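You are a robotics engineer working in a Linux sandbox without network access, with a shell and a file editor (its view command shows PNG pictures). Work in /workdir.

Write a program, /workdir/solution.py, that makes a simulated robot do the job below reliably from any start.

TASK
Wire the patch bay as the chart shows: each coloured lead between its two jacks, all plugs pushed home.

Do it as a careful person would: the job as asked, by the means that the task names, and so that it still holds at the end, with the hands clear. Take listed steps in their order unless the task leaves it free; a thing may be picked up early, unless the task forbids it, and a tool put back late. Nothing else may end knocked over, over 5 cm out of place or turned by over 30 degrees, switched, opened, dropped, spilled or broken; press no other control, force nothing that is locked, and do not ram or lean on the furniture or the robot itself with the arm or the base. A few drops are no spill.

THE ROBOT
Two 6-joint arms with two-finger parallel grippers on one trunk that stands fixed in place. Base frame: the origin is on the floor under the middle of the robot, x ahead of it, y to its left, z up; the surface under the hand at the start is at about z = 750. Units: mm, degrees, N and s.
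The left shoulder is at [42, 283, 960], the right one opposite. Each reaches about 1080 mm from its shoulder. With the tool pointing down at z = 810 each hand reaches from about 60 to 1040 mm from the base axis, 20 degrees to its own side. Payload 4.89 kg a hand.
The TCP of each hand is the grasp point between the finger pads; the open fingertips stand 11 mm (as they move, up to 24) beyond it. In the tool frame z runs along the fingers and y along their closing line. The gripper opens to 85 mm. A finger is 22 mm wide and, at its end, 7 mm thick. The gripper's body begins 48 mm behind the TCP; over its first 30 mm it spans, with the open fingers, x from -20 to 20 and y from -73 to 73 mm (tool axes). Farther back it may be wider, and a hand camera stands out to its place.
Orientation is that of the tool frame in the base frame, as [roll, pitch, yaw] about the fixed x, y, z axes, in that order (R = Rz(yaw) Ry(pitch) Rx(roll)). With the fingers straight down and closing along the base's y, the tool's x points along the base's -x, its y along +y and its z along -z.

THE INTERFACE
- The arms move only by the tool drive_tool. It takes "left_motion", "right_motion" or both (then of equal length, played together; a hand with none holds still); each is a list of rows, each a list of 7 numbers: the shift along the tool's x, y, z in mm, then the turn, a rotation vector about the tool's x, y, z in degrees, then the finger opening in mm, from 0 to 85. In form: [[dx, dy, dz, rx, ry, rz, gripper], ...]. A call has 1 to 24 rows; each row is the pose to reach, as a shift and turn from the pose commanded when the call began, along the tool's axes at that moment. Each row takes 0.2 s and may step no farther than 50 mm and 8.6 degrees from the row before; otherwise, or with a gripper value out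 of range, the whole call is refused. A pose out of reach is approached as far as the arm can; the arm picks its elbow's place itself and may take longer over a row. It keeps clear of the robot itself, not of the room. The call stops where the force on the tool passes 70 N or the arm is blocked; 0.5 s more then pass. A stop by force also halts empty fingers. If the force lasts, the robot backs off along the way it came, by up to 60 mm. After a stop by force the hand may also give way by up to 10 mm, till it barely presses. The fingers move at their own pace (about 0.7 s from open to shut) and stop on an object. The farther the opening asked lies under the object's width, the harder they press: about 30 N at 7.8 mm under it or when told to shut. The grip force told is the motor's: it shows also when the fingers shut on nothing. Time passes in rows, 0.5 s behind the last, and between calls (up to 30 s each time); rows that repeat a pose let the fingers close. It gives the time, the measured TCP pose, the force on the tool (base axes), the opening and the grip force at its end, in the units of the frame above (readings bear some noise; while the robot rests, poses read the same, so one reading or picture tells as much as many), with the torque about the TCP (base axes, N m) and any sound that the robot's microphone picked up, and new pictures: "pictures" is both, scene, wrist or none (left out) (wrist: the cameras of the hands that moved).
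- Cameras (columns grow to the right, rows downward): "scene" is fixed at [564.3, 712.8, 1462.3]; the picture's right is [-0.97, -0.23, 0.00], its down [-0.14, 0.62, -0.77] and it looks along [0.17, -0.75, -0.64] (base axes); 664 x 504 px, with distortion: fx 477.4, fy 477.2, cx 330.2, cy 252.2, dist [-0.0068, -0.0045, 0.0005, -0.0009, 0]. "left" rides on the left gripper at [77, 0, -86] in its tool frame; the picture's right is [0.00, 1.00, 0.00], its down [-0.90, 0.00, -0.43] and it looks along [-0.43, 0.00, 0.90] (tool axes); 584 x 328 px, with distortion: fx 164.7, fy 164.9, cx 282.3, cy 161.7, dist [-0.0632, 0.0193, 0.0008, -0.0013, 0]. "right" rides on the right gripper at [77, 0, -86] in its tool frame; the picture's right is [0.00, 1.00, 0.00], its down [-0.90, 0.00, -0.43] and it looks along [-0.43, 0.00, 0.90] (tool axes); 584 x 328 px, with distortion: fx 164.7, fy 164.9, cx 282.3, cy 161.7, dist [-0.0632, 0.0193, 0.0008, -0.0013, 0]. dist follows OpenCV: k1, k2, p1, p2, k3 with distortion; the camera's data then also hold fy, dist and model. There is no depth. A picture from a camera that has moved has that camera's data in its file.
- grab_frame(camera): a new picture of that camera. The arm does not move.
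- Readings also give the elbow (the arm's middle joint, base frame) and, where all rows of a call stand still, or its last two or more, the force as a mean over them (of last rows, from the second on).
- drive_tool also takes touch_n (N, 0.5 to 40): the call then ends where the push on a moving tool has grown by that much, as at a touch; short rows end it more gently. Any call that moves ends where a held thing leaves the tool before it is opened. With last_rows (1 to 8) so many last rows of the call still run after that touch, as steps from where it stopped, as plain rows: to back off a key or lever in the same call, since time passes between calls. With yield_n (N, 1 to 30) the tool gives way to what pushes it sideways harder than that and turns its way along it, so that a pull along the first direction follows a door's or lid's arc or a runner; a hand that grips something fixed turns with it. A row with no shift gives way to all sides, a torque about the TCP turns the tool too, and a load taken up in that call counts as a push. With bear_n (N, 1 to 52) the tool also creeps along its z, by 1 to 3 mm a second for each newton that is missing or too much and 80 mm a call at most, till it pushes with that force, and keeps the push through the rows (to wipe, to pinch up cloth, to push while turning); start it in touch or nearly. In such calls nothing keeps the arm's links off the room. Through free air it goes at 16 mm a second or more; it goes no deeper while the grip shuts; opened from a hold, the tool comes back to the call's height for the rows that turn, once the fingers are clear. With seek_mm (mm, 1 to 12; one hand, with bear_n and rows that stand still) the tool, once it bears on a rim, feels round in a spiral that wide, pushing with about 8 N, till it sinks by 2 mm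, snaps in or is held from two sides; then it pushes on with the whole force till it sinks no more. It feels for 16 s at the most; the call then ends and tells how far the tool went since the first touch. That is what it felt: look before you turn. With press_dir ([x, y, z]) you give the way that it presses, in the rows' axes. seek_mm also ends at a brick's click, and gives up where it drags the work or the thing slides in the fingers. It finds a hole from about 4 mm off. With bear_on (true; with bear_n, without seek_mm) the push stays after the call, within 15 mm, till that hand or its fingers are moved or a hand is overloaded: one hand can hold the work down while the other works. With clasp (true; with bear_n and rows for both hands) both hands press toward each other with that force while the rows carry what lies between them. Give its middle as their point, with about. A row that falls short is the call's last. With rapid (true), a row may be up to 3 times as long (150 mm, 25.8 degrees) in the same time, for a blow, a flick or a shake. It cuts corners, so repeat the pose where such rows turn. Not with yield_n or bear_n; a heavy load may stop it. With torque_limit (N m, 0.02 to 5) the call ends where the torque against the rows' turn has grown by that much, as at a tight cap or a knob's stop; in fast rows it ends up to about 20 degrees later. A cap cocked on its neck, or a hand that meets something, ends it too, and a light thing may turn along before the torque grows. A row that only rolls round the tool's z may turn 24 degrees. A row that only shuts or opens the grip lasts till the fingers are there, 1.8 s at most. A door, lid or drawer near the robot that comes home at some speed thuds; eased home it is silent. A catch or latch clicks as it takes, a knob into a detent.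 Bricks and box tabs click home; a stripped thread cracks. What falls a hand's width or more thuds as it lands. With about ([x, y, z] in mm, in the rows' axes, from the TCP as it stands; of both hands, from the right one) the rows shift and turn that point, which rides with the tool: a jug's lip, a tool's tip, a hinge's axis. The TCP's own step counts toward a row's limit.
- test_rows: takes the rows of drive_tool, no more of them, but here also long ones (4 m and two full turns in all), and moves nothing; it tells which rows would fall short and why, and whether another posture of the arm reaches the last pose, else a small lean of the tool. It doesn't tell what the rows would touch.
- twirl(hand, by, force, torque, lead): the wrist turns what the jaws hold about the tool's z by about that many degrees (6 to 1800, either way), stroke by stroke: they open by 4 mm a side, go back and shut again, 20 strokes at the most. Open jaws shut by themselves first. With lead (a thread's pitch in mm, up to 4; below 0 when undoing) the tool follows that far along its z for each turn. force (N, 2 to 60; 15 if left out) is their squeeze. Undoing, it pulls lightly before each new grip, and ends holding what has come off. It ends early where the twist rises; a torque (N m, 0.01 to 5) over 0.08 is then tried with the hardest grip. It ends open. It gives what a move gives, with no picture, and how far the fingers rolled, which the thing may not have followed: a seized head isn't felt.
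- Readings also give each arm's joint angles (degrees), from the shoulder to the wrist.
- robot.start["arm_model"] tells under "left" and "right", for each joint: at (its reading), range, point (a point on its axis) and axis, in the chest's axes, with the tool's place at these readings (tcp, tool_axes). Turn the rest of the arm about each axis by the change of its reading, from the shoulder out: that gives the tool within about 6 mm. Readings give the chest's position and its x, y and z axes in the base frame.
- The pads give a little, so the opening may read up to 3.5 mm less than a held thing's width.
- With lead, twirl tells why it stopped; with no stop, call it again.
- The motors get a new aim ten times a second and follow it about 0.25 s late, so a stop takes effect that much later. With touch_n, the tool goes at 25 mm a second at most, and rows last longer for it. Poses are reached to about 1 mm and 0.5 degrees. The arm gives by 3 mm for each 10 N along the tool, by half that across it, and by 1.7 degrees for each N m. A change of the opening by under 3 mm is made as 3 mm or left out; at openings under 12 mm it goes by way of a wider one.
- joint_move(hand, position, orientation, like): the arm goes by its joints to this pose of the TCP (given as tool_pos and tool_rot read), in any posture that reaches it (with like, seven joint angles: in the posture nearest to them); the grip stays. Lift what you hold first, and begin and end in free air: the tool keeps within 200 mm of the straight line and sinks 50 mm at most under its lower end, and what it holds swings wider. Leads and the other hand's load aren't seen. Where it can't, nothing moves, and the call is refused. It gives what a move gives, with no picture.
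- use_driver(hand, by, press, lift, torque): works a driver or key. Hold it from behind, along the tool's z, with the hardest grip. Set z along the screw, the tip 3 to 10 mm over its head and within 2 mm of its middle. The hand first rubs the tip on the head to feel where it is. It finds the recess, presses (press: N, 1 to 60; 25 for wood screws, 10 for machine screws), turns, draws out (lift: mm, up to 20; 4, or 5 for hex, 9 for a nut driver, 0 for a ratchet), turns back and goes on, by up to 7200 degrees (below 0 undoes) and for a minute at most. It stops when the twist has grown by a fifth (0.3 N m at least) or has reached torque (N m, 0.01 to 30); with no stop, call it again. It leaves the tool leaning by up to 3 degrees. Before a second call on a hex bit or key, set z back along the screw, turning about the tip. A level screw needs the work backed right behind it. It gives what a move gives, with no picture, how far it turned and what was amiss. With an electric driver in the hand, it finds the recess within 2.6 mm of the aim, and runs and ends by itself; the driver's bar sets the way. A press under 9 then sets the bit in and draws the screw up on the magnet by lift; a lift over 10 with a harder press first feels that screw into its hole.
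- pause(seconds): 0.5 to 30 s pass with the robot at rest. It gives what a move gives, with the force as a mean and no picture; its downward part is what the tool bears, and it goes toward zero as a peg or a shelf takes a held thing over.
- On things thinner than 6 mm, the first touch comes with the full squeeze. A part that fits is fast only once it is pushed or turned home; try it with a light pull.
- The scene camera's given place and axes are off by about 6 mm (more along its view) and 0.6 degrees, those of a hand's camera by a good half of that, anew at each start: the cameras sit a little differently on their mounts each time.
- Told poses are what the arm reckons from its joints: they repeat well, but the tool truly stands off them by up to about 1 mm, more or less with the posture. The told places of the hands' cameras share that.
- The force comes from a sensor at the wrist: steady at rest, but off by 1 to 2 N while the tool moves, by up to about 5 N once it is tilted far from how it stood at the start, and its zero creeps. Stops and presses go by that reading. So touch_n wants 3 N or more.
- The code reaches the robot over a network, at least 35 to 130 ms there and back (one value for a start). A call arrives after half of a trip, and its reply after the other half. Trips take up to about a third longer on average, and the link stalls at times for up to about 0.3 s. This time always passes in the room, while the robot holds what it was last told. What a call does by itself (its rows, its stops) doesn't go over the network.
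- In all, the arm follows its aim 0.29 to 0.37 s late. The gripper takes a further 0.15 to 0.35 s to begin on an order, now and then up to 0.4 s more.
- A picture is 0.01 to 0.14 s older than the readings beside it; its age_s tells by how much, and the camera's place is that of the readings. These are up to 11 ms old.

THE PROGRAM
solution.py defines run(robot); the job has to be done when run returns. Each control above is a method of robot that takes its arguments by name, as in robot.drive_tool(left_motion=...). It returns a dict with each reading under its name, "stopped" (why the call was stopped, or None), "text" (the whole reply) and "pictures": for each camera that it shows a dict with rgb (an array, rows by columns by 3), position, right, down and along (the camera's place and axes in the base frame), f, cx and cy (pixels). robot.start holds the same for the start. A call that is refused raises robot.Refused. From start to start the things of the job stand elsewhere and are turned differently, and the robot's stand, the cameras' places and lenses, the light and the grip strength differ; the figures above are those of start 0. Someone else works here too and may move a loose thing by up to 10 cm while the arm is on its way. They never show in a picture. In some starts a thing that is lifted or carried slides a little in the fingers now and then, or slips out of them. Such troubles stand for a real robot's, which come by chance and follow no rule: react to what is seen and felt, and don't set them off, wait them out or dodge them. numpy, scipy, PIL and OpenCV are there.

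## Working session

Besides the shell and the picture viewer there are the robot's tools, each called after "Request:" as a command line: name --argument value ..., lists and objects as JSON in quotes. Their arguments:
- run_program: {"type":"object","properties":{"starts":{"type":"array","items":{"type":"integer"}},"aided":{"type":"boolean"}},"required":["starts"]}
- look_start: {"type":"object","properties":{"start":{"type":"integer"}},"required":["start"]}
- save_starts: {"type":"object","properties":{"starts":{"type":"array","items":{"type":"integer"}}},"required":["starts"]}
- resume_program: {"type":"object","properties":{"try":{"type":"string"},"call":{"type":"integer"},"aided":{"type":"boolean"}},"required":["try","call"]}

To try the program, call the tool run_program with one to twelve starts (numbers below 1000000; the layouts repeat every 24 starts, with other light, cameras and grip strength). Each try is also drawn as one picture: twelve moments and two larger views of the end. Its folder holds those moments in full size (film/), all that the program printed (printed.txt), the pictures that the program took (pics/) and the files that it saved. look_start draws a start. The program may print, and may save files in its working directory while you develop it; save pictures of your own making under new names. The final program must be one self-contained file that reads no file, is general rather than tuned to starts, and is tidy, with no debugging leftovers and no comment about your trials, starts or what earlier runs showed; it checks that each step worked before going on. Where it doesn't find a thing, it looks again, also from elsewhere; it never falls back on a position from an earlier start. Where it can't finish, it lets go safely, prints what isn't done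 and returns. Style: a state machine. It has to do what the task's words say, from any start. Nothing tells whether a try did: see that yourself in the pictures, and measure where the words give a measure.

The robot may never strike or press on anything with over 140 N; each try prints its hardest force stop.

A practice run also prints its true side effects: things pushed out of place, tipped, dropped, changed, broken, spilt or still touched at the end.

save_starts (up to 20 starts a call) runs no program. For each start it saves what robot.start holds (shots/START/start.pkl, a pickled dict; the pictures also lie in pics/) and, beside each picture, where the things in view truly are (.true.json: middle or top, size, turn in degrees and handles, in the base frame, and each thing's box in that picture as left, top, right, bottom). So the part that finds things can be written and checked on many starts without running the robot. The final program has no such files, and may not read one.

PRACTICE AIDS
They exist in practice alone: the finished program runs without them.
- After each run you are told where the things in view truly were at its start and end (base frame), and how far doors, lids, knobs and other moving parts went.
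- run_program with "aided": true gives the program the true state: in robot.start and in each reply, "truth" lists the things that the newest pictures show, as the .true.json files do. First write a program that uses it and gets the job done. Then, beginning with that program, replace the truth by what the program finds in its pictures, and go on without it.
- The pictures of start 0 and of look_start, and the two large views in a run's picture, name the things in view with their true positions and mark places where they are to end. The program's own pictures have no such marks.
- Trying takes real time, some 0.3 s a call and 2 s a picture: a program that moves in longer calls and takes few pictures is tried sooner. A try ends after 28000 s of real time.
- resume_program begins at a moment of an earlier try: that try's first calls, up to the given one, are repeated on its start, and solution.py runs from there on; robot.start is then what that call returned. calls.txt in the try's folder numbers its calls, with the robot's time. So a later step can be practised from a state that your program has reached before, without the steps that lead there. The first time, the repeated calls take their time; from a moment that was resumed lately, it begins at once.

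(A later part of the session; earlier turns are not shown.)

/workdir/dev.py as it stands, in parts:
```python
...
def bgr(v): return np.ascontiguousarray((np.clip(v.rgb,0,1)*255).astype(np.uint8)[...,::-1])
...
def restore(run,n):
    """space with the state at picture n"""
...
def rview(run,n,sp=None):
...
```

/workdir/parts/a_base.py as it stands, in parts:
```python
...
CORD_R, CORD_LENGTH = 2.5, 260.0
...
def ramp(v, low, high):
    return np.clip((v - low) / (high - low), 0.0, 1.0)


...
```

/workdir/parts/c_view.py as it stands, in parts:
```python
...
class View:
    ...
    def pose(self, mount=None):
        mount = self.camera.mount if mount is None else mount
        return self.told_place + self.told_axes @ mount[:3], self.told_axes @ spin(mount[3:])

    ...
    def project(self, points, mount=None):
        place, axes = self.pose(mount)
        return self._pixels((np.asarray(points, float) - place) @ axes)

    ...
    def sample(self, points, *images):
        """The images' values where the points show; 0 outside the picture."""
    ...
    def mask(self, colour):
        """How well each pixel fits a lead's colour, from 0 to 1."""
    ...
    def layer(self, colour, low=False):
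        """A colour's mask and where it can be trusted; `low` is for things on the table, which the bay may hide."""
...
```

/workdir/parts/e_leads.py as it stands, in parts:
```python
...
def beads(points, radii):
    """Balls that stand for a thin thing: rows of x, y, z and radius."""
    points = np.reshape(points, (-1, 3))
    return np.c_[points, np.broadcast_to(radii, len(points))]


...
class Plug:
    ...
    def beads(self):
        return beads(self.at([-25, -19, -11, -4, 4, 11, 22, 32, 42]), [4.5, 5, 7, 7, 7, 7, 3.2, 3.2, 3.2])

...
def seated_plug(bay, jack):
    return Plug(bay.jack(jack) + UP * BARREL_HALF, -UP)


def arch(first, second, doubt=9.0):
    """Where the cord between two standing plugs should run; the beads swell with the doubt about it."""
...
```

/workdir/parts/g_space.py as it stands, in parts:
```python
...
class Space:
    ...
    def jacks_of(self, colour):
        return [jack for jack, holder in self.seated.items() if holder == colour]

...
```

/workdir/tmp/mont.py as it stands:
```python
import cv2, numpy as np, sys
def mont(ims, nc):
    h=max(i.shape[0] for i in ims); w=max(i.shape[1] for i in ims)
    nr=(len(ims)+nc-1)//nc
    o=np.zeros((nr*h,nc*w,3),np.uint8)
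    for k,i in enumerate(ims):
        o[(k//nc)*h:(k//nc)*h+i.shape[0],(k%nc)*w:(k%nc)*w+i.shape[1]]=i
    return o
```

```bash
cd /workdir; cat parts/h_plan.py parts/i_seat.py
```

```text
# --------------------------------------------------------------------- grasps

PAD_CORNER = np.array([-11.0, 0.0, 23.7])
SLANTS = {35.0: 0.0, 45.0: 1.0, 28.0: 1.0}
CARRYING_SLANTS = ((32, False), (42, False), (55, False), (70, False), (90, False), (58, True), (72, True))
LEANS = np.arange(0.0, 360.0, 15.0)
SKIM = 8.0
HOVER = 90.0


def grasp_pose(centre, axis, inward, slant, depth):
    """The pose that pinches a rod with the tool's z at `slant` to it and a pad's corner `depth` past its axis."""
    s = np.radians(slant)
    R = frame(axis * np.cos(s) + inward * np.sin(s), axis)
    return centre + inward * depth + axis * (11.0 - 22.0 * np.sin(s)) - R @ PAD_CORNER, R


def backed_off(p, R, share=1.0):
    """Where the hand stands before it goes in for a grasp, and after it has let go."""
    return p + share * (20.0 * UP - 45.0 * R[..., 2])


def approach_cost(space, arm, p, R, opening, clutter, berth=6.0):
    return np.max([space.cost(arm, backed_off(p, R, share), R, opening, clutter, berth) for share in (0.0, 0.3, 0.65, 1.0)], axis=0)


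class Hold:
    """How a plug sits in the hand."""

    def __init__(self, slant, depth):
        p, R = grasp_pose(np.zeros(3), -UP, heading(0.0), slant, depth)
        self.centre, self.axis = -R.T @ p, -R.T @ UP

    @property
    def tip(self):
        return self.centre + TIP * self.axis

    def plug(self, arm):
        return Plug(arm.p + arm.R @ self.centre, arm.R @ self.axis)

    def upright(self, tips, leans):
        """Poses that hold the plug upright with its tip at the given places, the hand leaning the given ways."""
        R = frame(-UP, heading(leans)) @ frame(self.axis, [1.0, 0.0, 0.0]).T
        return tips - R @ self.tip, R


@dataclasses.dataclass
class Grasp:
    """One way to pinch a plug or, where there is no plug, a cord. `rest` points to the rest of the lead."""
    arm: Arm
    plug: Plug
    centre: np.ndarray
    axis: np.ndarray
    inward: np.ndarray
    rest: np.ndarray
    slant: float
    depth: float
    opening: float = OPEN
    mirrored: bool = False
    length: float = LEG + TIP + 15.0
    cost: float = 0.0

    @property
    def side(self):
        """Where the rest of the lead lies, in degrees round the pinched part from the side that the hand is on."""
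        return np.degrees(np.arctan2(self.rest @ np.cross(self.axis, self.inward), -self.rest @ self.inward))

    def pose(self, centre=None, axis=None):
        """The hand's pose; with a centre and an axis given, for the same grasp on a part that lies there."""
        where = (self.centre, self.axis, self.inward) if centre is None else (centre, axis, -UP)
        p, R = grasp_pose(*where, self.slant, self.depth)
        return p, R * [-1.0, -1.0, 1.0] if self.mirrored else R

    def onto(self, plug):
        """The same grasp on the plug as it was seen anew."""
        axis = plug.axis * np.sign(self.axis @ self.plug.axis)
        depth = min(self.depth, plug.centre[2] - TABLE_Z - 1.0) if self.inward[2] < -0.9 else self.depth
        return dataclasses.replace(self, plug=plug, centre=plug.centre, axis=axis, inward=frame(axis, self.inward)[:, 0], depth=depth)

    def load(self, p, R):
        """Balls that cover the lead when it hangs from the hand at these poses."""
        place, axes = self.pose()
        held = p + R @ axes.T @ (self.centre - place)
        if self.plug is None:
            return held[:, None] - UP * np.linspace(40.0, self.length - 20.0, 6)[:, None], np.full(6, 30.0)
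        axis, aside = R @ axes.T @ self.plug.axis, R @ axes.T @ frame(self.axis, self.rest)[:, 0]
        way = unit(0.45 * aside - axis)
        loose, bend = held + 95.0 * flat(way) + UP * (160.0 * way[:, 2:] - 200.0), held - 80.0 * axis
        balls = [held + 36.0 * axis, bend, (bend + loose) / 2 + 30.0 * UP, loose + 50.0 * UP, loose + 10.0 * UP, loose - 28.0 * UP]
        return np.stack(balls, 1), np.array([8.0, 12.0, 20.0, 20.0, 20.0, 20.0])

    def laying(self, bends, ways, steps):
        """Poses that lay the hanging lead out with its bend at the given places and its tips pointing the given ways.

        The tips touch first, then the hand sinks away from them and keeps the cord drawn."""
        left, side = np.cross(UP, ways), np.copysign(1.0, self.side)
        if self.plug is None:
            centres, axes, run, rise, power = bends, -side * left, 1.3 * self.length, 0.92 * self.length, 1.2
        else:
            sense = np.sign(self.axis @ self.plug.axis)
            centres, axes = bends + LEG * ways - sense * side * LEG_GAP / 2 * left, sense * ways
            run, rise, power = 185.0, 248.0, 2.6
        p, R = self.pose(flat(centres) + UP * (TABLE_Z + self.depth + 2.5), axes)
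        share = np.linspace(1.0, 0.0, steps)[:, None]
        places = p[..., None, :] + ways[..., None, :] * run * share ** power + UP * rise * share
        return places, np.repeat(R[..., None, :, :], steps, axis=-3)


def feasible(space, grasps, clutter):
    """Those of one arm's grasps that can be reached, with their costs; the fingers open less where room is short."""
    p, R = map(np.array, zip(*(grasp.pose() for grasp in grasps)))
    wide, narrow = (approach_cost(space, grasps[0].arm, p, R, opening, clutter) for opening in (OPEN, NARROW))
    return [dataclasses.replace(grasp, opening=OPEN if a <= b else NARROW, cost=grasp.cost + min(a, b))
            for grasp, a, b in zip(grasps, wide, narrow + 2.0) if min(a, b) < BLOCKED]


def beside(own, centre, axis, ahead, behind):
    """A lead's beads without those that belong between the fingers."""
    return own[segment_distance(own[:, :3], centre + ahead * axis, centre - behind * axis) > 9.0]


def wiring_grasps(space, arm, plug, rest, clutter):
    """Grasps from which the plug can be pushed into a jack."""
    down = frame(plug.axis, [1e-3, 0.0, -1.0])[:, 0]
    ways = [(down, 6.0, 0.5)] + [(spin(plug.axis * roll) @ down, 9.0, 0.0) for roll in LEANS]
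    return feasible(space, [Grasp(arm, plug, plug.centre, plug.axis, inward, rest, slant, depth, cost=extra + SLANTS[slant])
                            for slant in SLANTS for inward, depth, extra in ways], clutter)


def cord_holds(lead):
    """Places where a lying cord runs clearly: (point, direction, way to the rest, distance from the bend)."""
    cord = lead.cord[lead.cord[:, 3] < 4.5, :3]
    if len(cord) == 0:
        return
    stout = np.average(lead.beads[:, :3], axis=0, weights=np.maximum(lead.beads[:, 3] - CORD_R, 0.01) ** 3)
    out = np.linalg.norm(cord - stout, axis=1)
    bend = cord[out > out.max() - 4.0].mean(0)
    for k, point in enumerate(cord):
        near, off = flat(cord[np.linalg.norm(cord - point, axis=1) < 17.0] - point), np.linalg.norm(point - bend)
        _, spread, axes = np.linalg.svd(near - near.mean(0))
        if (off < 30.0 or k % 2) and len(near) > 2 and spread[1] < 0.4 * spread[0] and np.linalg.norm(near.mean(0)) < 6.0:
            yield point, axes[0], cord.mean(0) - point, 1.15 * off


def carrying_grasps(space, arm, lead, others):
    """Grasps by which a lead on the table can be laid somewhere else."""
    rods = [Grasp(arm, plug, plug.centre, plug.axis, -UP, lead.rest(plug), 0.0, 9.0) for plug in lead.plugs]
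    rods += [Grasp(arm, None, point, axis, -UP, rest, 0.0, 13.0, length=Grasp.length + off, cost=1.5 + off / 15)
             for point, axis, rest, off in cord_holds(lead)]
    found = []
    for rod in rods:
        depth = min(rod.centre[2] - TABLE_Z - 1.0, rod.depth)
        cost = rod.cost + (0.0 if rod.plug else 1.5 * ramp(depth, 6.0, 2.0))
        grasps = [dataclasses.replace(rod, axis=sign * rod.axis, inward=frame(rod.axis, -UP)[:, 0], slant=slant, depth=depth,
                                      mirrored=mirrored, cost=cost + abs(slant - 65.0) / 40)
                  for sign in (1, -1) for slant, mirrored in CARRYING_SLANTS]
        own = beside(lead.beads, rod.centre, rod.axis, *((TIP, 60.0) if rod.plug else (28.0, 28.0)))
        stiff = (own[:, 3] > 3.0) | (rod.plug is not None)
        found += feasible(space, grasps, others.plus([own[stiff]], [own[~stiff]]))
    return sorted(found, key=lambda grasp: grasp.cost)


# ------------------------------------------------------- plans at the patch bay

def seating_cost(space, arm, hold, jack, clutter, heights):
    """For each lean, the cost of coming down over the jack, pushing the plug home and letting go."""
    p, R = hold.upright(space.bay.jack(jack) - UP * SHAFT, LEANS)
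    coming = [space.cost(arm, p + UP * height, R, 14.0, clutter) for height in heights]
    return approach_cost(space, arm, p, R, NARROW, clutter) + 0.5 * np.max(coming, axis=0)


class Transfer:
    """The cheapest ways to skim a lead's second plug to its jack, round the leads that already stand."""

    def __init__(self, space, arm, hold, anchor, jack, clutter):
        self.hold = hold
        bay = space.bay
        cells = bay.jack(anchor) + np.array([bay.axes @ [PITCH / 2 * i, ROW_GAP / 4 * j, 0.0]
                                             for i in range(-15, 16) for j in range(-9, 10)])
        reach = max(115.0, np.linalg.norm(bay.jack(jack) - bay.jack(anchor)) + 25.0)
        self.cells = cells = cells[np.linalg.norm(cells - bay.jack(anchor), axis=1) < reach]
        first = seated_plug(bay, anchor)
        clutter = clutter.plus([first.beads()[:6]], [beads(first.at(-np.arange(35.0, 100.0, 10.0)), 4.0)])
        final = seating_cost(space, arm, hold, jack, clutter, [SHAFT])
        self.to_go = np.full((len(cells), len(LEANS)), np.inf)
        if final.min() >= BLOCKED:
            return
        toward = angle_between(heading(LEANS), (bay.jack(anchor) - cells)[:, None] + 1e-6 * UP)
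        cost = space.cost(arm, *hold.upright(cells[:, None] + UP * SKIM, LEANS), 14.0, clutter) + 5.0 * ramp(toward, 90.0, 20.0)
        cost += 25.0 * ramp(np.linalg.norm(cells - bay.jack(anchor), axis=1), 32.0, 16.0)[:, None]
        index = np.arange(cost.size).reshape(cost.shape)
        a, b = np.array(sorted(cKDTree(cells).query_pairs(27.0))).T
        for one, other in space.spans():
            cost += 8.0 * ramp(segment_distance(cells, one, other), 24.0, 10.0)[:, None]
            across = (cells - one) @ np.cross(UP, other - one)
            under = (across[a] * across[b] <= 0) & (segment_distance((cells[a] + cells[b]) / 2, one, other) < 14.0)
            a, b = a[~under], b[~under]
        steps = np.linalg.norm(cells[a] - cells[b], axis=1)[:, None] / 20.0 * np.ones(len(LEANS))
        starts = np.r_[index[a].ravel(), index.ravel()]
        ends = np.r_[index[b].ravel(), np.roll(index, 1, axis=1).ravel()]
        weights = np.r_[steps.ravel(), np.full(cost.size, 0.8)] * (0.2 + 0.15 * (cost.ravel()[starts] + cost.ravel()[ends]))
        free = np.maximum(cost.ravel()[starts], cost.ravel()[ends]) < BLOCKED
        goal, landing = self.cell(bay.jack(jack)), final < BLOCKED
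        graph = sparse.coo_matrix((np.r_[weights[free], 0.01 + (final + 0.5 * cost[goal])[landing]],
                                   (np.r_[starts[free], index[goal, landing]], np.r_[ends[free], [cost.size] * landing.sum()])),
                                  shape=(cost.size + 1,) * 2)
        to_go, self.onward = csgraph.dijkstra(graph.tocsr(), False, cost.size, return_predecessors=True)
        self.to_go = to_go[:-1].reshape(cost.shape) + 0.5 * cost

    def cell(self, points):
        return np.argmin(np.linalg.norm(flat(self.cells - points[..., None, :]), axis=-1), axis=-1)

    def path(self, cell, lean):
        """The tip's places and the leans from the given state to the jack."""
        states = [cell * len(LEANS) + lean]
        while self.onward[states[-1]] != self.to_go.size:
            states.append(self.onward[states[-1]])
        cells, leans = np.divmod(states, len(LEANS))
        return self.cells[cells] + UP * SKIM, LEANS[leans]


def lean_of(R, axis):
    """The way the hand leans once the plug it holds has been turned upright."""
    return bearing(swing(axis, -UP) @ -R[:, 2])


def nearest_lean(degrees):
    return np.rint(degrees / 15.0).astype(int) % len(LEANS)


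def lift_for(plug):
    """The shift that takes a loose plug off the panel, or out of a jack, so that it can be turned upright."""
    way = -plug.axis if plug.axis[2] < -0.8 else UP
    return way * max(PANEL_Z + SKIM + TIP - plug.centre[2], 4.0) / way[2]


class Options:
    """What it costs to seat a lead's first plug, by arm, slant, the hand's lean and where the second plug comes to stand.

    The hand leans to the front right, over the empty part of the bay, and the second plug stands to the front left."""
    LANDING = -125.0

    def __init__(self, space, colour, jack, tried):
        bay, clutter = space.bay, space.clutter(colour)
        again = sum(1.5 * ramp(np.abs(wrap(LEANS - lean)), 15.0, 0.0) for lean in tried)
        self.seating = {(arm, slant): again + seating_cost(space, arm, Hold(slant, 6.0), jack, clutter, [SHAFT, 75.0, SHAFT + HOVER])
                        for arm in space.arms for slant in SLANTS}
        spots = bay.jack(jack) + HANG_GAP * heading(LEANS)
        column = spots[:, None] + UP * np.arange(20.0, 150.0, 15.0)[:, None]
        crowded = 10.0 * ramp(clutter.distance(column, 40.0).min(1), 28.0, 8.0)
        off_panel = 12.0 * ramp(bay.box().distance(spots - UP * BAY_HEIGHT / 2), -22.0, 0.0)
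        self.landing = crowded + off_panel + (wrap(LEANS - bay.yaw - self.LANDING) / 15.0) ** 2

    def best(self, arm, slant, side):
        """(cost, lean) with the second plug hanging `side` degrees round from the way the hand leans."""
        costs = self.seating[arm, slant] + self.landing[nearest_lean(LEANS + side)]
        return costs.min(), LEANS[np.argmin(costs)]

    def least(self):
        return min(self.best(arm, slant, -90.0)[0] + SLANTS[slant] for arm, slant in self.seating)


# ------------------------------------------------------------ laying a lead down

def laid_out(bends, ways):
    """Points along leads at rest, with their bends at the given places and their tips pointing the given ways."""
    along = np.r_[0.0, np.repeat(np.linspace(20.0, LEG + TIP, 8), 2)][:, None]
    across = np.r_[0.0, np.tile([-LEG_GAP / 2, LEG_GAP / 2], 8)][:, None]
    return bends[..., None, :] + along * ways[..., None, :] + across * np.cross(UP, ways)[..., None, :]


class Places:
    """Where a lead can be laid in the clear, the best place first; with options, so that it is easy to wire from there."""

    def __init__(self, space, colour, options=None):
        self.space, self.clutter, table = space, space.clutter(colour), space.table
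        spots = np.array([table.point(depth, side, BARREL_R) for depth in np.arange(table.front + 45, table.front + 480, 25.0)
                          for side in np.arange(table.right + 150, table.left - 60, 40.0)])
        middles, ways = np.repeat(spots, len(LEANS), axis=0), np.tile(heading(LEANS), (len(spots), 1))
        bends = middles - ways * (LEG + TIP) / 2
        points = laid_out(bends, ways)
        gap = np.min([box.distance(points) for box in space.fixtures()] + [table.margin(points) - 20.0], axis=(0, 2))
        gap[gap > 14.0] = np.minimum(gap[gap > 14.0], self.clutter.distance(points[gap > 14.0], 90.0).min(1) - 15.0)
        bends, ways, middles, cost = (values[gap > 14.0] for values in (bends, ways, middles, penalty(gap, 40.0, 14.0)))
        if options is None:
            along, across, _ = ((middles - space.bay.centre) @ space.bay.axes).T
            cost += 6.0 * ramp(np.abs(along), 330.0, 230.0) * (across < 0)
        else:
            cost += self._wiring_cost(options, bends, ways)
        order = np.argsort(cost)[:400]
        self.bends, self.ways, self.costs = bends[order], ways[order], cost[order]

    def _wiring_cost(self, options, bends, ways):
        centres = bends + LEG * ways + LEG_GAP / 2 * np.cross(UP, ways) + 10.0 * UP
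        cost = np.full(len(bends), BLOCKED)
        for arm in self.space.arms:
            wiring = options.best(arm, 35.0, -90.0)[0]
            open_to = np.flatnonzero(cost > wiring)
            poses = {skew: grasp_pose(centres[open_to], ways[open_to] @ spin(UP * skew), -UP, 35.0, 6.0) for skew in (-20.0, 0.0, 20.0)}
            taking = [np.minimum(self.space.cost(arm, *pose, OPEN, self.clutter, 12.0), 12.0 if skew else BLOCKED) for skew, pose in poses.items()]
            cost[open_to] = np.minimum(cost[open_to], wiring + np.mean(taking, axis=0))
        return cost

    def choose(self, grasp):
        """The best place for a lead that is held so: (cost, bend, way of its tips)."""
        if len(self.costs) == 0:
            return np.inf, None, None
        places, axes = grasp.laying(self.bends, self.ways, 4)
        laying = self.space.cost(grasp.arm, places, axes, OPEN, self.clutter).max(1)
        arriving = self.space.cost(grasp.arm, places[:, 0], axes[:, 0], OPEN, self.space.clutter(strict=True), 16.0)
        turning = np.abs(grasp.arm.kinematics.solve(places[:, 0], axes[:, 0])[0] - grasp.arm.kinematics.solve(*grasp.pose())[0]).max(1)
        costs = self.costs + np.maximum(laying, arriving) + turning / 150 + np.linalg.norm(self.bends - grasp.centre, axis=1) / 400
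        best = np.argmin(costs)
        return costs[best], self.bends[best], self.ways[best]


def plan_move(space, colour, options=None):
    """The best way to lay a lead somewhere else: (cost, grasp, bend, way of its tips)."""
    places, best = Places(space, colour, options), (np.inf, None, None, None)
    for arm in space.arms:
        for grasp in carrying_grasps(space, arm, space.lying[colour], places.clutter)[:14]:
            if grasp.cost + places.costs.min(initial=np.inf) >= best[0]:
                break
            cost, bend, way = places.choose(grasp)
            if grasp.cost + cost < best[0]:
                best = (grasp.cost + cost, grasp, bend, way)
    return best


# ------------------------------------------------------- pushing a plug home

class Seating:
    """Feels a held plug into a jack and pushes it until it snaps home."""
    FOUND, PAST_MOUTH, TOO_DEEP = 4.0, 13.0, SHAFT + 4.0
    FEEL_N, ENTER_N, HOME_N = 6.0, 13.0, 28.0
    PECKS = [(0, 0), (1, 0), (1, 180), (1, 60), (1, 240), (1, 120), (1, 300), (2, 0), (2, 180),
             (1.73, 30), (1.73, 210), (1.73, 150), (1.73, 330), (1.73, 90), (1.73, 270)]

    def __init__(self, arm, hold, mouth, lean):
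        self.arm, self.hold, self.mouth, self.lean = arm, hold, mouth, lean
        self.zero = arm.force

    @property
    def depth(self):
        return self.mouth[2] - self.hold.plug(self.arm).at(TIP)[2]

    @property
    def force(self):
        return self.arm.force - self.zero

    @property
    def home(self):
        return self.arm.heard("snap")

    def step(self, shift, turn=np.zeros(3)):
        """A small move; it turns the plug about the jack's mouth."""
        shift = shift + (spin(turn) - np.eye(3)) @ (self.arm.p - self.mouth + 3.0 * UP)
        stopped = self.arm.drive([self.arm.row(shift, turn)] * 2)
        note("      seat", ((self.hold.plug(self.arm).at(TIP) - self.mouth) @ frame(UP, heading(self.lean))).round(1), "F", (self.force @ frame(UP, heading(self.lean))).round(1), turn.round(1) if turn.any() else "")  #D
        if stopped and not self.home:
            raise Setback(stopped)

    def press(self, push, steps=14):
        """Goes down, giving way sideways, until the plug stalls under the given push."""
        for _ in range(steps):
            if self.home or self.depth > self.TOO_DEEP:
                return
            before = self.depth
            self.step(0.15 * flat(self.force) - UP * np.clip(0.3 * (push - self.force[2]), -2.0, 3.0))
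            if self.force[2] > 0.75 * push and self.depth - before < 0.35 and np.linalg.norm(flat(self.force)) < 2.5:
                return

    def relax(self):
        self.step(self.force * [0.15, 0.15, 0.25])

    def find_mouth(self):
        for ring, way in self.PECKS:
            p, R = self.hold.upright(self.mouth + 3.4 * ring * heading(self.lean + way) + 4.0 * UP, self.lean)
            self.arm.line(p, R, step=10.0)
            self.arm.settle(p, R)
            self.step(np.zeros(3))
            self.zero = self.arm.force
            self.arm.follow(*straight(p, R, p - 14.0 * UP, R, 2.0), touch_n=4.5)
            self.press(self.FEEL_N, 4)
            note("     peck", ring, way, round(self.depth, 1))  #D
            if self.depth > self.FOUND:
                return
            self.step(UP * (3.0 + self.depth + 0.3 * self.force[2]))
        raise Setback("the plug does not find its jack")

    def straighten(self):
        """Tilts a plug that wedges in the mouth, one way after the other, for as long as that lets it in deeper."""
        ways = collections.deque(heading(self.lean + np.array([90.0, -90.0, 0.0, 180.0])))
        best, best_tilt, tilt, misses = self.depth, np.zeros(3), np.zeros(3), 0
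        while best < self.PAST_MOUTH and not self.home:
            if misses == len(ways) or np.linalg.norm(best_tilt) > 14.0:
                raise Setback("the plug wedges in its jack")
            trial = best_tilt + ways[0] * np.clip(11.0 / max(best - 6.0, 1.0), 1.5, 3.5)
            self.step(UP * (self.depth - 4.5 + 0.3 * self.force[2]))
            self.step(np.zeros(3), trial - tilt)
            tilt = trial
            self.press(self.ENTER_N)
            if self.depth > best + 0.3:
                best, best_tilt, misses = self.depth, tilt, 0
            else:
                ways.rotate(-1)
                misses += 1

    def run(self):
        self.arm.sounds.clear()
        try:
            self.find_mouth()
            self.press(self.ENTER_N)
            self.straighten()
            self.press(self.HOME_N, 16)
        finally:
            self.relax()
        if not self.home:
            raise Setback("the plug did not snap home")
```

```bash
cd /workdir; cat parts/j_work.py; cat devhead.py dev.py tmp/x_abort.py build.py
```

```text
# ---------------------------------------------------------- moving and looking

class Work:
    """The moves and the looks that the job's steps are made of."""

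    def __init__(self, robot):
        self.robot = robot
        pictures = robot.start["pictures"]
        self.arms = [Arm(robot, name) for name in ("left", "right")]
        self.scene = Camera("scene", pictures["scene"])
        views = [View(self.scene, pictures["scene"])] + [View(arm.camera, pictures[arm.name], arm.width) for arm in self.arms]
        self.space = Space(self.arms, Table(views))

    def go(self, arm, p, R, load=None):
        """Takes one arm through free air, with the other out of its way."""
        for other in self.arms:
            if other is not arm:
                self.park(other)
        arm.move(*Route(self.space, arm, p, R, load).poses(0.55 if load else 1.0))

    def park(self, arm):
        if not arm.parked:
            arm.move(*Route(self.space, arm, *self.space.rest_pose(arm), None).poses(1.0))
            arm.grip(OPEN)
            arm.stand_by()
            arm.parked = True

    def overview(self):
        """A view from the scene camera with both arms drawn back."""
        for arm in sorted(self.arms, key=lambda arm: arm.p[2]):
            self.park(arm)
        return self.look()

    def look(self, arm=None):
        """A new view from a hand's camera, or from the scene camera."""
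        camera = arm.camera if arm else self.scene
        reply = self.robot.grab_frame(camera=camera.name)
        view = self.space.mark(View(camera, reply["pictures"][camera.name], arm.width if arm else None), arm)
        dump(view, reply, arm, self.space)  #D
        return view

    def look_at(self, points, distances, elevations, taken=(), arms=None):
        """A view of the points unlike those taken, by the same arm as they, or else by the arm that is best placed."""
        arms = arms or [arm for arm in self.arms if not taken or arm.camera is taken[0].camera]
        plans = [(*self.space.viewpoint(arm, points, distances, elevations, taken), arm) for arm in arms]
        cost, p, R, arm = min(plans, key=lambda plan: plan[0] + 1.5 * plan[3].parked)
        note("   look_at", arm.name, [round(plan[0], 1) for plan in plans], p.round())  #D
        if cost >= BLOCKED:
            raise Setback("there is no place to look from")
        self.go(arm, p, R)
        arm.grip(OPEN)
        return self.look(arm)

    def sweep(self):
        """Views of the whole table: from the scene camera, then from the hands, one stretch after the other."""
        table = self.space.table
        yield self.overview()
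        yield self.look()
        for side in np.linspace(table.left - 170, table.right + 170, 5):
            for depth in (table.front + 130, table.front + 400):
                patch = plane_grid(table.point(depth, side), table.axes, (110, 140), 70.0).reshape(-1, 3)
                with contextlib.suppress(Setback):
                    yield self.look_at(patch, (300.0, 380.0, 460.0), (40.0, 55.0, 70.0))

    def find_fixtures(self, view):
        """Takes the chart and the bay from a wide view; tells whether the bay is new or has been moved."""
        space, table = self.space, self.space.table
        middle, square = (table.left + table.right) / 2, bearing(table.axes[:, 0]) - 90.0
        chart, strength = search_chart(view, table.point(table.front + 400, middle), 360, square + np.arange(-44.0, 45.0, 2.0))
        note("   fixtures: chart", chart.foot.round(), round(chart.yaw, 1), round(strength, 3))  #D
        if strength > 0.5:
            space.chart = chart
        bay, strength = search_bay(view, table.point(table.front + 280, middle), 320, square + np.arange(-44.0, 45.0), space.seated)
        before = search_bay(view, space.bay.centre, 8.0, [space.bay.yaw], space.seated)[1] if space.bay else 0.0
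        note("   fixtures: bay", bay.centre.round(), round(bay.yaw, 1), round(strength, 3), round(before, 3))  #D
        moved = strength > max(0.025, 1.08 * before) and (space.bay is None or np.abs(bay.jacks() - space.bay.jacks()).max() > 12.0)
        if moved:
            space.bay = bay
        space.mark(view, next((arm for arm in self.arms if arm.camera is view.camera), None))
        return moved

    def view_bay(self, count, taken=(), arms=None):
        views = list(taken)
        for _ in range(count):
            views.append(self.look_at(self.space.bay.jacks(), (170.0, 210.0, 260.0, 320.0), (52.0, 66.0, 80.0), views, arms))
        return views

    def locate_bay(self, arms=None):
        """Finds the bay's exact place with a hand's camera; gives the views taken."""
        space, views = self.space, self.view_bay(2, arms=arms)
        bay, strength = max((search_bay(view, space.bay.centre, 56.0, space.bay.yaw + np.arange(-4.0, 4.1, 0.5), space.seated, 1.0)
                             for view in views), key=lambda match: match[1])
        note("   locate", (bay.centre - space.bay.centre).round(1), round(bay.yaw - space.bay.yaw, 1), round(strength, 3))  #D
        if strength < 0.03:
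            raise Setback("the bay is not where it seemed to be")
        space.bay = bay
        self.track_bay(views)
        return views

    def calibrate(self, arm):
        """Learns from views of the jacks how this arm's camera sits."""
        space, views = self.space, self.view_bay(3, self.locate_bay([arm]), [arm])
        for _ in range(2):
            sightings = [sighting for view in views for sighting in sight_jacks(view, space.bay, 7.0, space.seated)]
            if len(sightings) < 16:
                raise Setback("too few jacks show")
            space.bay = fit_bay(sightings, space.bay, arm.camera)
            note("   calibrate", arm.name, len(sightings), space.bay.centre.round(1), round(space.bay.yaw, 2), arm.camera.mount.round(2))  #D

    def align_scene(self):
        """Corrects the scene camera's place by where it shows the bay."""
        view, bay = self.overview(), self.space.bay
        seen, strength = search_bay(view, bay.centre, 24.0, [bay.yaw], self.space.seated, 1.0)
        if strength > 0.02:
            self.scene.mount[:3] += view.told_axes.T @ (bay.centre - seen.centre)
        note("   align", (bay.centre - seen.centre).round(1), round(strength, 3))  #D

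    def track_bay(self, views):
        """Follows the bay, which is not fixed, by the jacks that the views show."""
        space = self.space
        sightings = [s for view in views for s in sight_jacks(view, space.bay, 6.0, space.seated)]
        if len(sightings) > 1:
            bay = fit_bay(sightings, space.bay)
            note("   bay", len(sightings), (bay.centre - space.bay.centre).round(1), round(bay.yaw - space.bay.yaw, 2))  #D
            space.bay = bay

    def sense_leads(self, views, colours, centre=None):
        """Updates the leads that lie on the table: all over it, or closely and with their plugs round a centre."""
        space, table = self.space, self.space.table
        close = centre is not None
        step = 1.5 if close else 3.0
        floor = (plane_grid(flat(centre) + UP * LYING_Z, table.axes, (240, 240), step) if close else
                 plane_grid(table.point(table.front + 290, (table.left + table.right) / 2, BARREL_R), table.axes,
                            (350, (table.left - table.right) / 2), step))
        outside = (table.margin(floor) < -15) | (floor @ table.axes[:, 0] > table.front + 630) | (space.bay.box().distance(floor) < 1)
        floor[outside] = np.nan
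        for colour in sorted(colours, key=lambda c: c == "white"):
            cord = trace_lead(views, colour, floor, step)
            if colour == "white":
                for plug in (plug for other, lead in space.lying.items() if other != colour for plug in lead.plugs):
                    cord = cord[plug.distance(cord[:, :3]) > 6.0]
            plugs = lying_plugs(views, colour, cord) if close else []
            known = space.lying.pop(colour, None)
            if known:
                shown = np.sum([view.sample(known.beads[:, :3], view.layer(colour, True))[:, 1] > 0.9 for view in views], axis=0)
                within = np.abs((known.beads[:, :3] - centre) @ table.axes).max(1) < 236 if close else True
                unseen = known.beads[~(within & (shown > 0))]
                if len(unseen) and len(cord):
                    gaps = cKDTree(cord[:, :2]).query(unseen[:, :2])[0]
                    if gaps.min() < 60:
                        unseen = unseen[gaps > 12]
                    elif len(cord) > 0.6 * len(unseen) and (plugs or not close):
                        unseen = NO_BEADS
                    else:
                        cord, plugs = NO_BEADS, []
                cord = np.concatenate([cord, unseen])
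            if len(cord) > 5:
                space.lying[colour] = Lead(cord, plugs)
        show(views, space)  #D


import pickle as _pk, time as _tm, os as _os, traceback as _tb
_D = {"t": 0.0, "n": 0, "log": None, "t0": _tm.time(), "calls": 0}
np.set_printoptions(suppress=True, linewidth=200, legacy="1.25") if np.__version__ >= "2" else np.set_printoptions(suppress=True, linewidth=200)
def note(*a):
    if _D["log"] is None: _D["log"] = open("log.txt", "w")
    print(f"[{_D['t']:6.1f} c{_D['calls']} p{_D['n']}]", *a, file=_D["log"], flush=True)
def watch(robot):
    for name in ("drive_tool", "grab_frame", "pause"):
        def wrapped(*a, _f=getattr(robot, name), **k):
            r = _f(*a, **k); _D["t"] = r.get("time_s", _D["t"]); _D["calls"] += 1
            if r.get("stopped") and "touch_n" not in k: note("    STOPPED", r["stopped"])
            return r
        setattr(robot, name, wrapped)
def _truth(truth, col):
    out = []
    for t in truth or []:
        if t["name"] == col + " plug":
            y = np.radians(t["yaw"]); ti = np.radians(t["tilt"])
            a = np.array([np.sin(y) * np.sin(ti), -np.cos(y) * np.sin(ti), -np.cos(ti)])
            out.append((np.array(t["centre"]) - 9 * a, a))
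    return out
def against(p, view, colour):
    truth = _truth(getattr(view, "truth", None), colour)
    if not truth: return "-"
    c, a = min(truth, key=lambda q: np.linalg.norm(q[0] - p.centre)); d = p.centre - c; al = d @ a
    return f"TRUE along {al:.1f} off {(d - al * a).round(1)} ang {angle_between(a, p.axis):.1f}"
def dump(view, reply, arm, space):
    _D["n"] += 1; view.n = _D["n"]; view.truth = reply.get("truth"); _os.makedirs("d", exist_ok=True)
    d = {k: v for k, v in reply["pictures"][view.camera.name].items() if k != "rgb"}
    d.update(truth=view.truth, cam=view.camera.name, mount=view.camera.mount.copy(), gain=view.camera.gain, mat_level=view.camera.mat_level,
             arms={a.name: (a.p, a.R, a.width) for a in space.arms}, seated=dict(space.seated),
             loose={c: (p.centre, p.axis) for c, p in space.loose.items()},
             lying={c: (l.cord, [(p.centre, p.axis) for p in l.plugs]) for c, l in space.lying.items()},
             bay=space.bay and (space.bay.centre, space.bay.yaw), chart=space.chart and (space.chart.foot, space.chart.yaw), table=vars(space.table))
    _pk.dump(d, open(f"d/{view.n:03d}.pkl", "wb"))
    cv2.imwrite(f"d/{view.n:03d}.png", reply["pictures"][view.camera.name]["rgb"][..., ::-1])
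def show(views, space):
    for v in views:
        im = np.ascontiguousarray((np.clip(v.rgb, 0, 1) * 255).astype(np.uint8)[..., ::-1])
        px = lambda p: tuple(np.clip(v.project(p), -5000, 5000).round().astype(int).tolist())
        ps = list(space.loose.values())
        for l in space.lying.values():
            for b in l.cord: cv2.circle(im, px(b[:3]), 1, (255, 0, 255), -1)
            ps += l.plugs
        for p in ps:
            cv2.line(im, px(p.at(-16.)), px(p.at(16.)), (255, 255, 0), 1); cv2.circle(im, px(p.at(TIP)), 2, (0, 255, 255), 1)
        cv2.imwrite(f"d/o{v.n:03d}.jpg", im)
import glob,sys,pickle,json,time
def note(*a): print(*a)
for f in sorted(glob.glob('/workdir/parts/*.py')): exec(compile(open(f).read(),f,'exec'))
sys.path.insert(0,'/workdir/tmp')
from mont import mont
np.set_printoptions(suppress=True,linewidth=160,legacy="1.25")
def start_views(s):
    st=pickle.load(open(f'/workdir/shots/{s}/start.pkl','rb'))
    return st,[View(Camera(n,st['pictures'][n]),st['pictures'][n],None if n=='scene' else 85) for n in ('scene','left','right')]
def ld(run,n): return pickle.load(open(glob.glob(f'/workdir/runs/{run}*')[0]+f'/{n}.pkl','rb'))
def bgr(v): return np.ascontiguousarray((np.clip(v.rgb,0,1)*255).astype(np.uint8)[...,::-1])
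class Fake:
    def __init__(s,st): s.start=st
def put(arm,p,R):
    arm.read({arm.name+'_tool_pos':p,arm.name+'_tool_rot':Rotation.from_matrix(R).as_euler('xyz',degrees=True),arm.name+'_ft_force':[0,0,0],arm.name+'_gripper_width':28})
def fake_space(s):
    st,vs=start_views(s); T=Table(vs); V=vs[0]; arms=[Arm(Fake(st),n) for n in ('left','right')]; sp=Space(arms,T)
    sp.chart=search_chart(V,T.point(T.front+400,(T.left+T.right)/2),360,bearing(T.axes[:,0])-90+np.arange(-40,41,2.))[0]
    sp.bay=search_bay(V,T.point(T.front+280,(T.left+T.right)/2),300,bearing(T.axes[:,0])-90+np.arange(-35,36,1.),{})[0]
    sp.mark(V)
    for a in arms: put(a,*sp.rest_pose(a))
    return sp,V,sp.chart.read(V)
def draw(v,leads={},plugs=(),scale=1.0):
    im=cv2.resize(bgr(v),None,fx=scale,fy=scale,interpolation=cv2.INTER_CUBIC)
    def px(p): return tuple(np.clip((v.project(p)+.5)*scale-.5,-5000,5000).round().astype(int).tolist())
    ps=list(plugs)
    for c,l in leads.items():
        for b in l.cord: cv2.circle(im,px(b[:3]),1,(255,0,255),-1)
        ps+=l.plugs
    for p in ps:
        cv2.line(im,px(p.at(-16.)),px(p.at(16.)),(255,255,0),1); cv2.circle(im,px(p.at(TIP)),2,(0,255,255),1)
    return im
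def cmp_plug(p,truth):
    if not truth: return None
    c,a=min(truth,key=lambda q:np.linalg.norm(q[0]-p.centre)); d=p.centre-c; al=d@a
    return f'along {al:.1f} off {(d-al*a).round(1)} ang {angle_between(a,p.axis):.1f} score {p.score:.2f}'
def dd(run,n):
    r=glob.glob(f'/workdir/runs/{run}*')[0]; d=pickle.load(open(f'{r}/d/{n:03d}.pkl','rb')); d['rgb']=cv2.imread(f'{r}/d/{n:03d}.png')[...,::-1].copy(); return d
def restore(run,n):
    """space with the state at picture n"""
    d=dd(run,n); s=int(glob.glob(f'/workdir/runs/{run}*')[0].split('start')[-1].split('_')[0])
    st=pickle.load(open(f'/workdir/shots/{s%24}/start.pkl','rb'))
    T=Table.__new__(Table); vars(T).update(d['table'])
    arms=[Arm(Fake(st),k) for k in ('left','right')]; sp=Space(arms,T)
    sp.bay=Bay(*d['bay']); sp.chart=Chart(*d['chart']); sp.seated=d['seated']; sp.loose={c:Plug(*v) for c,v in d['loose'].items()}
    sp.lying={c:Lead(cord,[Plug(*p) for p in ps]) for c,(cord,ps) in d['lying'].items()}
    for _ in range(2):
        for a in arms: put(a,*sp.rest_pose(a)); a.stand_by()
    for a in arms: put(a,*d['arms'][a.name][:2]); a.width=d['arms'][a.name][2]
    return sp
def rview(run,n,sp=None):
    d=dd(run,n); cam=Camera(d['cam'],d); cam.mount=d['mount']; cam.gain=d['gain']; cam.mat_share=2.; cam.mat_level=d['mat_level']
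    v=View(cam,d,None if d['cam']=='scene' else d['arms'][d['cam']][2]); v.truth=d['truth']; v.n=n; v.d=d
    if sp:
        keep=[(a.p,a.R,a.width) for a in sp.arms]
        for a in sp.arms: put(a,*d['arms'][a.name][:2])
        sp.mark(v,next((a for a in sp.arms if a.name==d['cam']),None))
        for a,k in zip(sp.arms,keep): put(a,*k[:2]); a.width=k[2]
    return v
W={'red': [(0, 0), (1, 1)], 'blue': [(0, 1), (1, 0)], 'yellow': [(0, 2), (1, 3)], 'green': [(0, 3), (1, 5)], 'white': [(0, 4), (1, 4)], 'purple': [(0, 6), (1, 7)], 'orange': [(0, 7), (1, 6)]}
BGR={'red':(0,0,255),'blue':(255,80,0),'yellow':(0,230,230),'green':(0,180,0),'white':(255,255,255),'purple':(200,0,160),'orange':(0,130,255)}
def topmap(sp,extra=(),sc=1.0):
    T=sp.table; im=np.full((int(760*sc),int(1400*sc),3),60,np.uint8)
    def px(p): q=np.asarray(p)@T.axes; return int((T.left+30-q[1])*sc),int((T.front+680-q[0])*sc)
    cv2.rectangle(im,px(T.point(T.front,T.left)),px(T.point(T.back,T.right)),(90,110,90),-1)
    for b in sp.fixtures():
        for p in b.rim(4.): cv2.circle(im,px(p),1,(0,0,0),-1)
    for j in JACKS: cv2.circle(im,px(sp.bay.jack(j)),int(6*sc),BGR.get(sp.seated.get(j),(150,150,150)),-1 if j in sp.seated else 1)
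    for c,l in sp.lying.items():
        for b in l.beads: cv2.circle(im,px(b[:3]),int(b[3]*sc),BGR[c],1)
    for p in extra: cv2.circle(im,px(p),2,(255,0,255),-1)
    return im
def dump(*a): pass
def show(*a): pass
def against(*a): return ''
def fake_work(sp):
    w=Work.__new__(Work); w.space=sp; w.arms=sp.arms; return w
_MAXSET = 7
_RESUME = None
class _P(_pk.Pickler):
    def persistent_id(self, o):
        if o is _D["robot"]: return "robot"
        if isinstance(o, type) and globals().get(o.__name__) is o and o.__module__ == Job.__module__: return o.__name__
        if isinstance(o, type) and o.__name__ == "Job": return "Job"
class _U(_pk.Unpickler):
    def persistent_load(self, k): return _D["robot"] if k == "robot" else globals()[k]
class Job(Job):
    def recover(self):
        if sum(self.setbacks.values()) >= _MAXSET + _D.get("set0", 0):
            note("ABORT"); self.work.look(); [self.work.look(a) for a in self.arms]
            return None
        return super().recover()
    def choose_lead(self):
        self.views = []
        for a in self.arms: a.reply = None
        try:
            with open(f"d/state_{_D['calls']}.pkl", "wb") as f: _P(f).dump((self, _D["n"]))
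        except Exception as e: note("no snapshot", e)
        return super().choose_lead()
def run(robot):
    _D["robot"] = robot
    watch(robot)
    try:
        if _RESUME:
            job, _D["n"] = _U(open(f"/workdir/runs/{_RESUME[0]}/d/state_{_RESUME[1]}.pkl", "rb")).load(); _D["calls"] = _RESUME[1]
            _D["set0"] = sum(job.setbacks.values())
            job.survey = job.choose_lead
        else:
            job = Job(robot)
        job.run()
    except Exception:
        note("CRASH", _tb.format_exc()); print(_tb.format_exc()[-400:])
    note("END real", round(_tm.time() - _D["t0"]))
import glob,sys,re
parts=[open(f).read() for f in sorted(glob.glob('/workdir/parts/*.py'))]
text=''.join(parts)
if 'final' in sys.argv:
    text=''.join(l for l in text.splitlines(True) if not l.rstrip().endswith('#D'))
else:
    text+=open('/workdir/devhead.py').read()
    for extra in sys.argv[1:]: text+='\n'+open(extra).read()
compile(text,'solution.py','exec')
open('/workdir/solution.py','w').write(text); print(len(text.splitlines()),'lines')
```

```bash
cd /workdir; cp -r parts bak/parts_015; tmp/lg 015_start11 0 99999 150 | grep -n "STATE\|SETB" | tail -32 | cut -c1-110; cat tmp/pm.py | head -30; cat tmp/ed.py
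```

```text
146:[ 973.3 c468 p112] STATE find_lead orange
149:[ 991.7 c475 p115] STATE move_lead orange
153:[1023.7 c489 p117] STATE find_lead orange
156:[1038.2 c496 p120] STATE move_lead orange
160:[1072.4 c510 p122] STATE find_lead orange
163:[1082.1 c516 p125] STATE move_lead orange
167:[1111.2 c528 p127] STATE find_lead orange
169:[1121.5 c534 p130] STATE take_first orange
172:[1138.7 c540 p131] STATE bring_first orange
178:[1192.4 c572 p135] STATE find_second orange
184:[1216.9 c582 p139] STATE find_second orange
191:[1239.8 c590 p143] STATE take_second orange
199:[1306.7 c638 p148] STATE find_second purple
204:[1326.2 c645 p151] STATE take_second purple
211:[1393.8 c686 p156] STATE find_second white
215:[1410.8 c693 p159] STATE take_second white
222:[1464.1 c729 p164] STATE find_second green
229:[1486.0 c738 p168] STATE take_second green
237:[1547.3 c777 p173] STATE find_second yellow
242:[1578.9 c789 p178] SETBACK the loose plug was not found
244:[1584.0 c791 p179] STATE find_second yellow
249:[1617.6 c803 p184] SETBACK the loose plug was not found
251:[1622.7 c805 p185] STATE unplug yellow
253:[1631.8 c808 p186] SETBACK the plug is not where it was
255:[1640.0 c811 p187] STATE unplug yellow
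257:[1648.4 c814 p188] SETBACK the plug is not where it was
259:[1655.7 c817 p189] STATE unplug yellow
261:[1664.0 c820 p190] SETBACK the plug is not where it was
263:[1671.3 c823 p191] STATE unplug yellow
265:[1679.4 c826 p192] SETBACK the plug is not where it was
267:[1686.8 c829 p193] STATE unplug yellow
269:[1695.9 c832 p194] SETBACK the plug is not where it was
import sys; sys.path.insert(0,'/workdir/tmp')
from mont import *
import glob,os
# pm.py ncol scale RUN/N[:crop] ...
nc=int(sys.argv[1]); sc=float(sys.argv[2]); ims=[]
for a in sys.argv[3:]:
    if '/' in a: r,n=a.split('/')
    else: n=a
    run=glob.glob('/workdir/runs/'+r.replace('s','_start'))[0]
    crop=None
    if ':' in n: n,c=n.split(':'); crop=list(map(int,c.split(',')))
    f=f'{run}/d/o{int(n[1:]):03d}.jpg' if n[0]=='o' else f'{run}/d/{int(n):03d}.png'
    if not os.path.exists(f): f=f'{run}/d/{int(n.lstrip("o")):03d}.png'
    i=cv2.imread(f); s=sc
    if crop: i=i[crop[1]:crop[3],crop[0]:crop[2]]; s=sc*min(584/i.shape[1],328/i.shape[0])
    elif i.shape[0]>400: s=sc*.8
    i=cv2.resize(i,None,fx=s,fy=s,interpolation=cv2.INTER_CUBIC if s>1 else cv2.INTER_AREA); cv2.putText(i,r+'/'+n,(5,18),0,0.6,(0,255,255),2); ims.append(i)
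cv2.imwrite('/workdir/tmp/v.png',mont(ims,nc))
class F:
    def __init__(s,f): s.f='/workdir/parts/'+f if '/' not in f else f; s.s=open(s.f).read()
    def __enter__(s): return s
    def __exit__(s,t,*a):
        if t is None: open(s.f,'w').write(s.s)
    def sub(s,a,b):
        assert s.s.count(a)==1,(a[:70],s.s.count(a)); s.s=s.s.replace(a,b)
    def between(s,a,b,new):
        i=s.s.index(a); j=s.s.index(b,i) if b else len(s.s); s.s=s.s[:i]+new+s.s[j:]
```

```bash
cd /workdir; cat > tmp/b1.py <<'EOF'
from dev import *
def fit_cord(views, colour, cord):
    """Bends a cord's expected course to where the views show it; the doubt about it shrinks as far as they agree."""
    chance, t = np.random.default_rng(0), np.linspace(0, np.pi, len(cord))
    modes = np.stack([np.sin(t) * np.sin(k * t) / k for k in (1, 2, 3)], -1)
    layers = []
    for view in views:
        own, known = view.mask(colour), view.layer(colour)[..., 1]
        if colour == "white": own = view.layer(colour)[..., 0] * known
        pixels = cv2.distanceTransform((own * view.clear < 0.4).astype(np.uint8), cv2.DIST_L2, 3)
        gap = pixels * np.linalg.norm(cord[:, :3].mean(0) - view.pose()[0]) / view.focal[0]
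        layers.append(np.dstack([gap, np.maximum(known, own * view.clear)]).astype(np.float32))

    def misfit(curves):
        gap, known = np.moveaxis([view.sample(curves, layer) for view, layer in zip(views, layers)], -1, 0)
        return (np.minimum(gap, 25.0) * known + 4.0 * (1 - known)).mean(0), known.sum(0)

    bends = np.zeros((3, 3))
    for size in np.geomspace(25.0, 1.5, 12):
        tries = bends + chance.normal(size=(200, 3, 3)) * size
        curves = cord[:, :3] + modes @ tries
        stretch = np.linalg.norm(np.diff(curves, axis=1), axis=2).sum(1) - CORD_LENGTH
        cost = misfit(curves)[0].mean(1) + (stretch / 25.0) ** 2 + (tries ** 2).sum((1, 2)) / 70.0 ** 2
        bends = tries[np.argsort(cost)[:16]].mean(0)
    curve = cord[:, :3] + modes @ bends
    gap, known = misfit(curve)
    print(colour, 'moved', np.linalg.norm(curve-cord[:,:3],axis=1).max().round(), 'gap', gap.mean().round(1), 'known', known.mean().round(1), 'len', np.linalg.norm(np.diff(curve,axis=0),axis=1).sum().round())
    return beads(curve, CORD_R + (cord[:, 3] - CORD_R) * (0.3 + 0.7 * ramp(gap.mean(), 2.0, 5.0)))
run=sys.argv[1]; ns=list(map(int,sys.argv[2:]))
sp=restore(run,ns[-1]+1); vs=[rview(run,n,sp) for n in ns]
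ims=[cv2.resize(bgr(v),None,fx=1.3,fy=1.3,interpolation=cv2.INTER_CUBIC) for v in vs]
for c in set(sp.seated.values()):
    ps=[seated_plug(sp.bay,j) for j in sp.jacks_of(c)]
    if len(ps)==1: ps.append(sp.loose[c])
    a=arch(*ps); t=time.time(); f=fit_cord(vs,c,a)
    for v,im in zip(vs,ims):
        for p in v.project(a[:,:3]): cv2.circle(im,tuple(np.clip(p*1.3,-999,999).astype(int).tolist()),1,(255,255,0),-1)
        for p in v.project(f[:,:3]): cv2.circle(im,tuple(np.clip(p*1.3,-999,999).astype(int).tolist()),2,(255,0,255),-1)
print(time.time()-t)
cv2.imwrite('/workdir/tmp/v.png',mont(ims,2))
EOF
./py tmp/b1.py 015_start11 165 166 167 168
```

```text
white moved 8.0 gap 1.9 known 2.4 len 258.0
orange moved 20.0 gap 1.9 known 2.6 len 249.0
red moved 30.0 gap 4.7 known 2.5 len 260.0
blue moved 21.0 gap 0.9 known 3.5 len 241.0
purple moved 18.0 gap 7.6 known 2.2 len 257.0
yellow moved 40.0 gap 4.4 known 2.8 len 246.0
green moved 34.0 gap 1.8 known 2.8 len 251.0
0.048192501068115234
```

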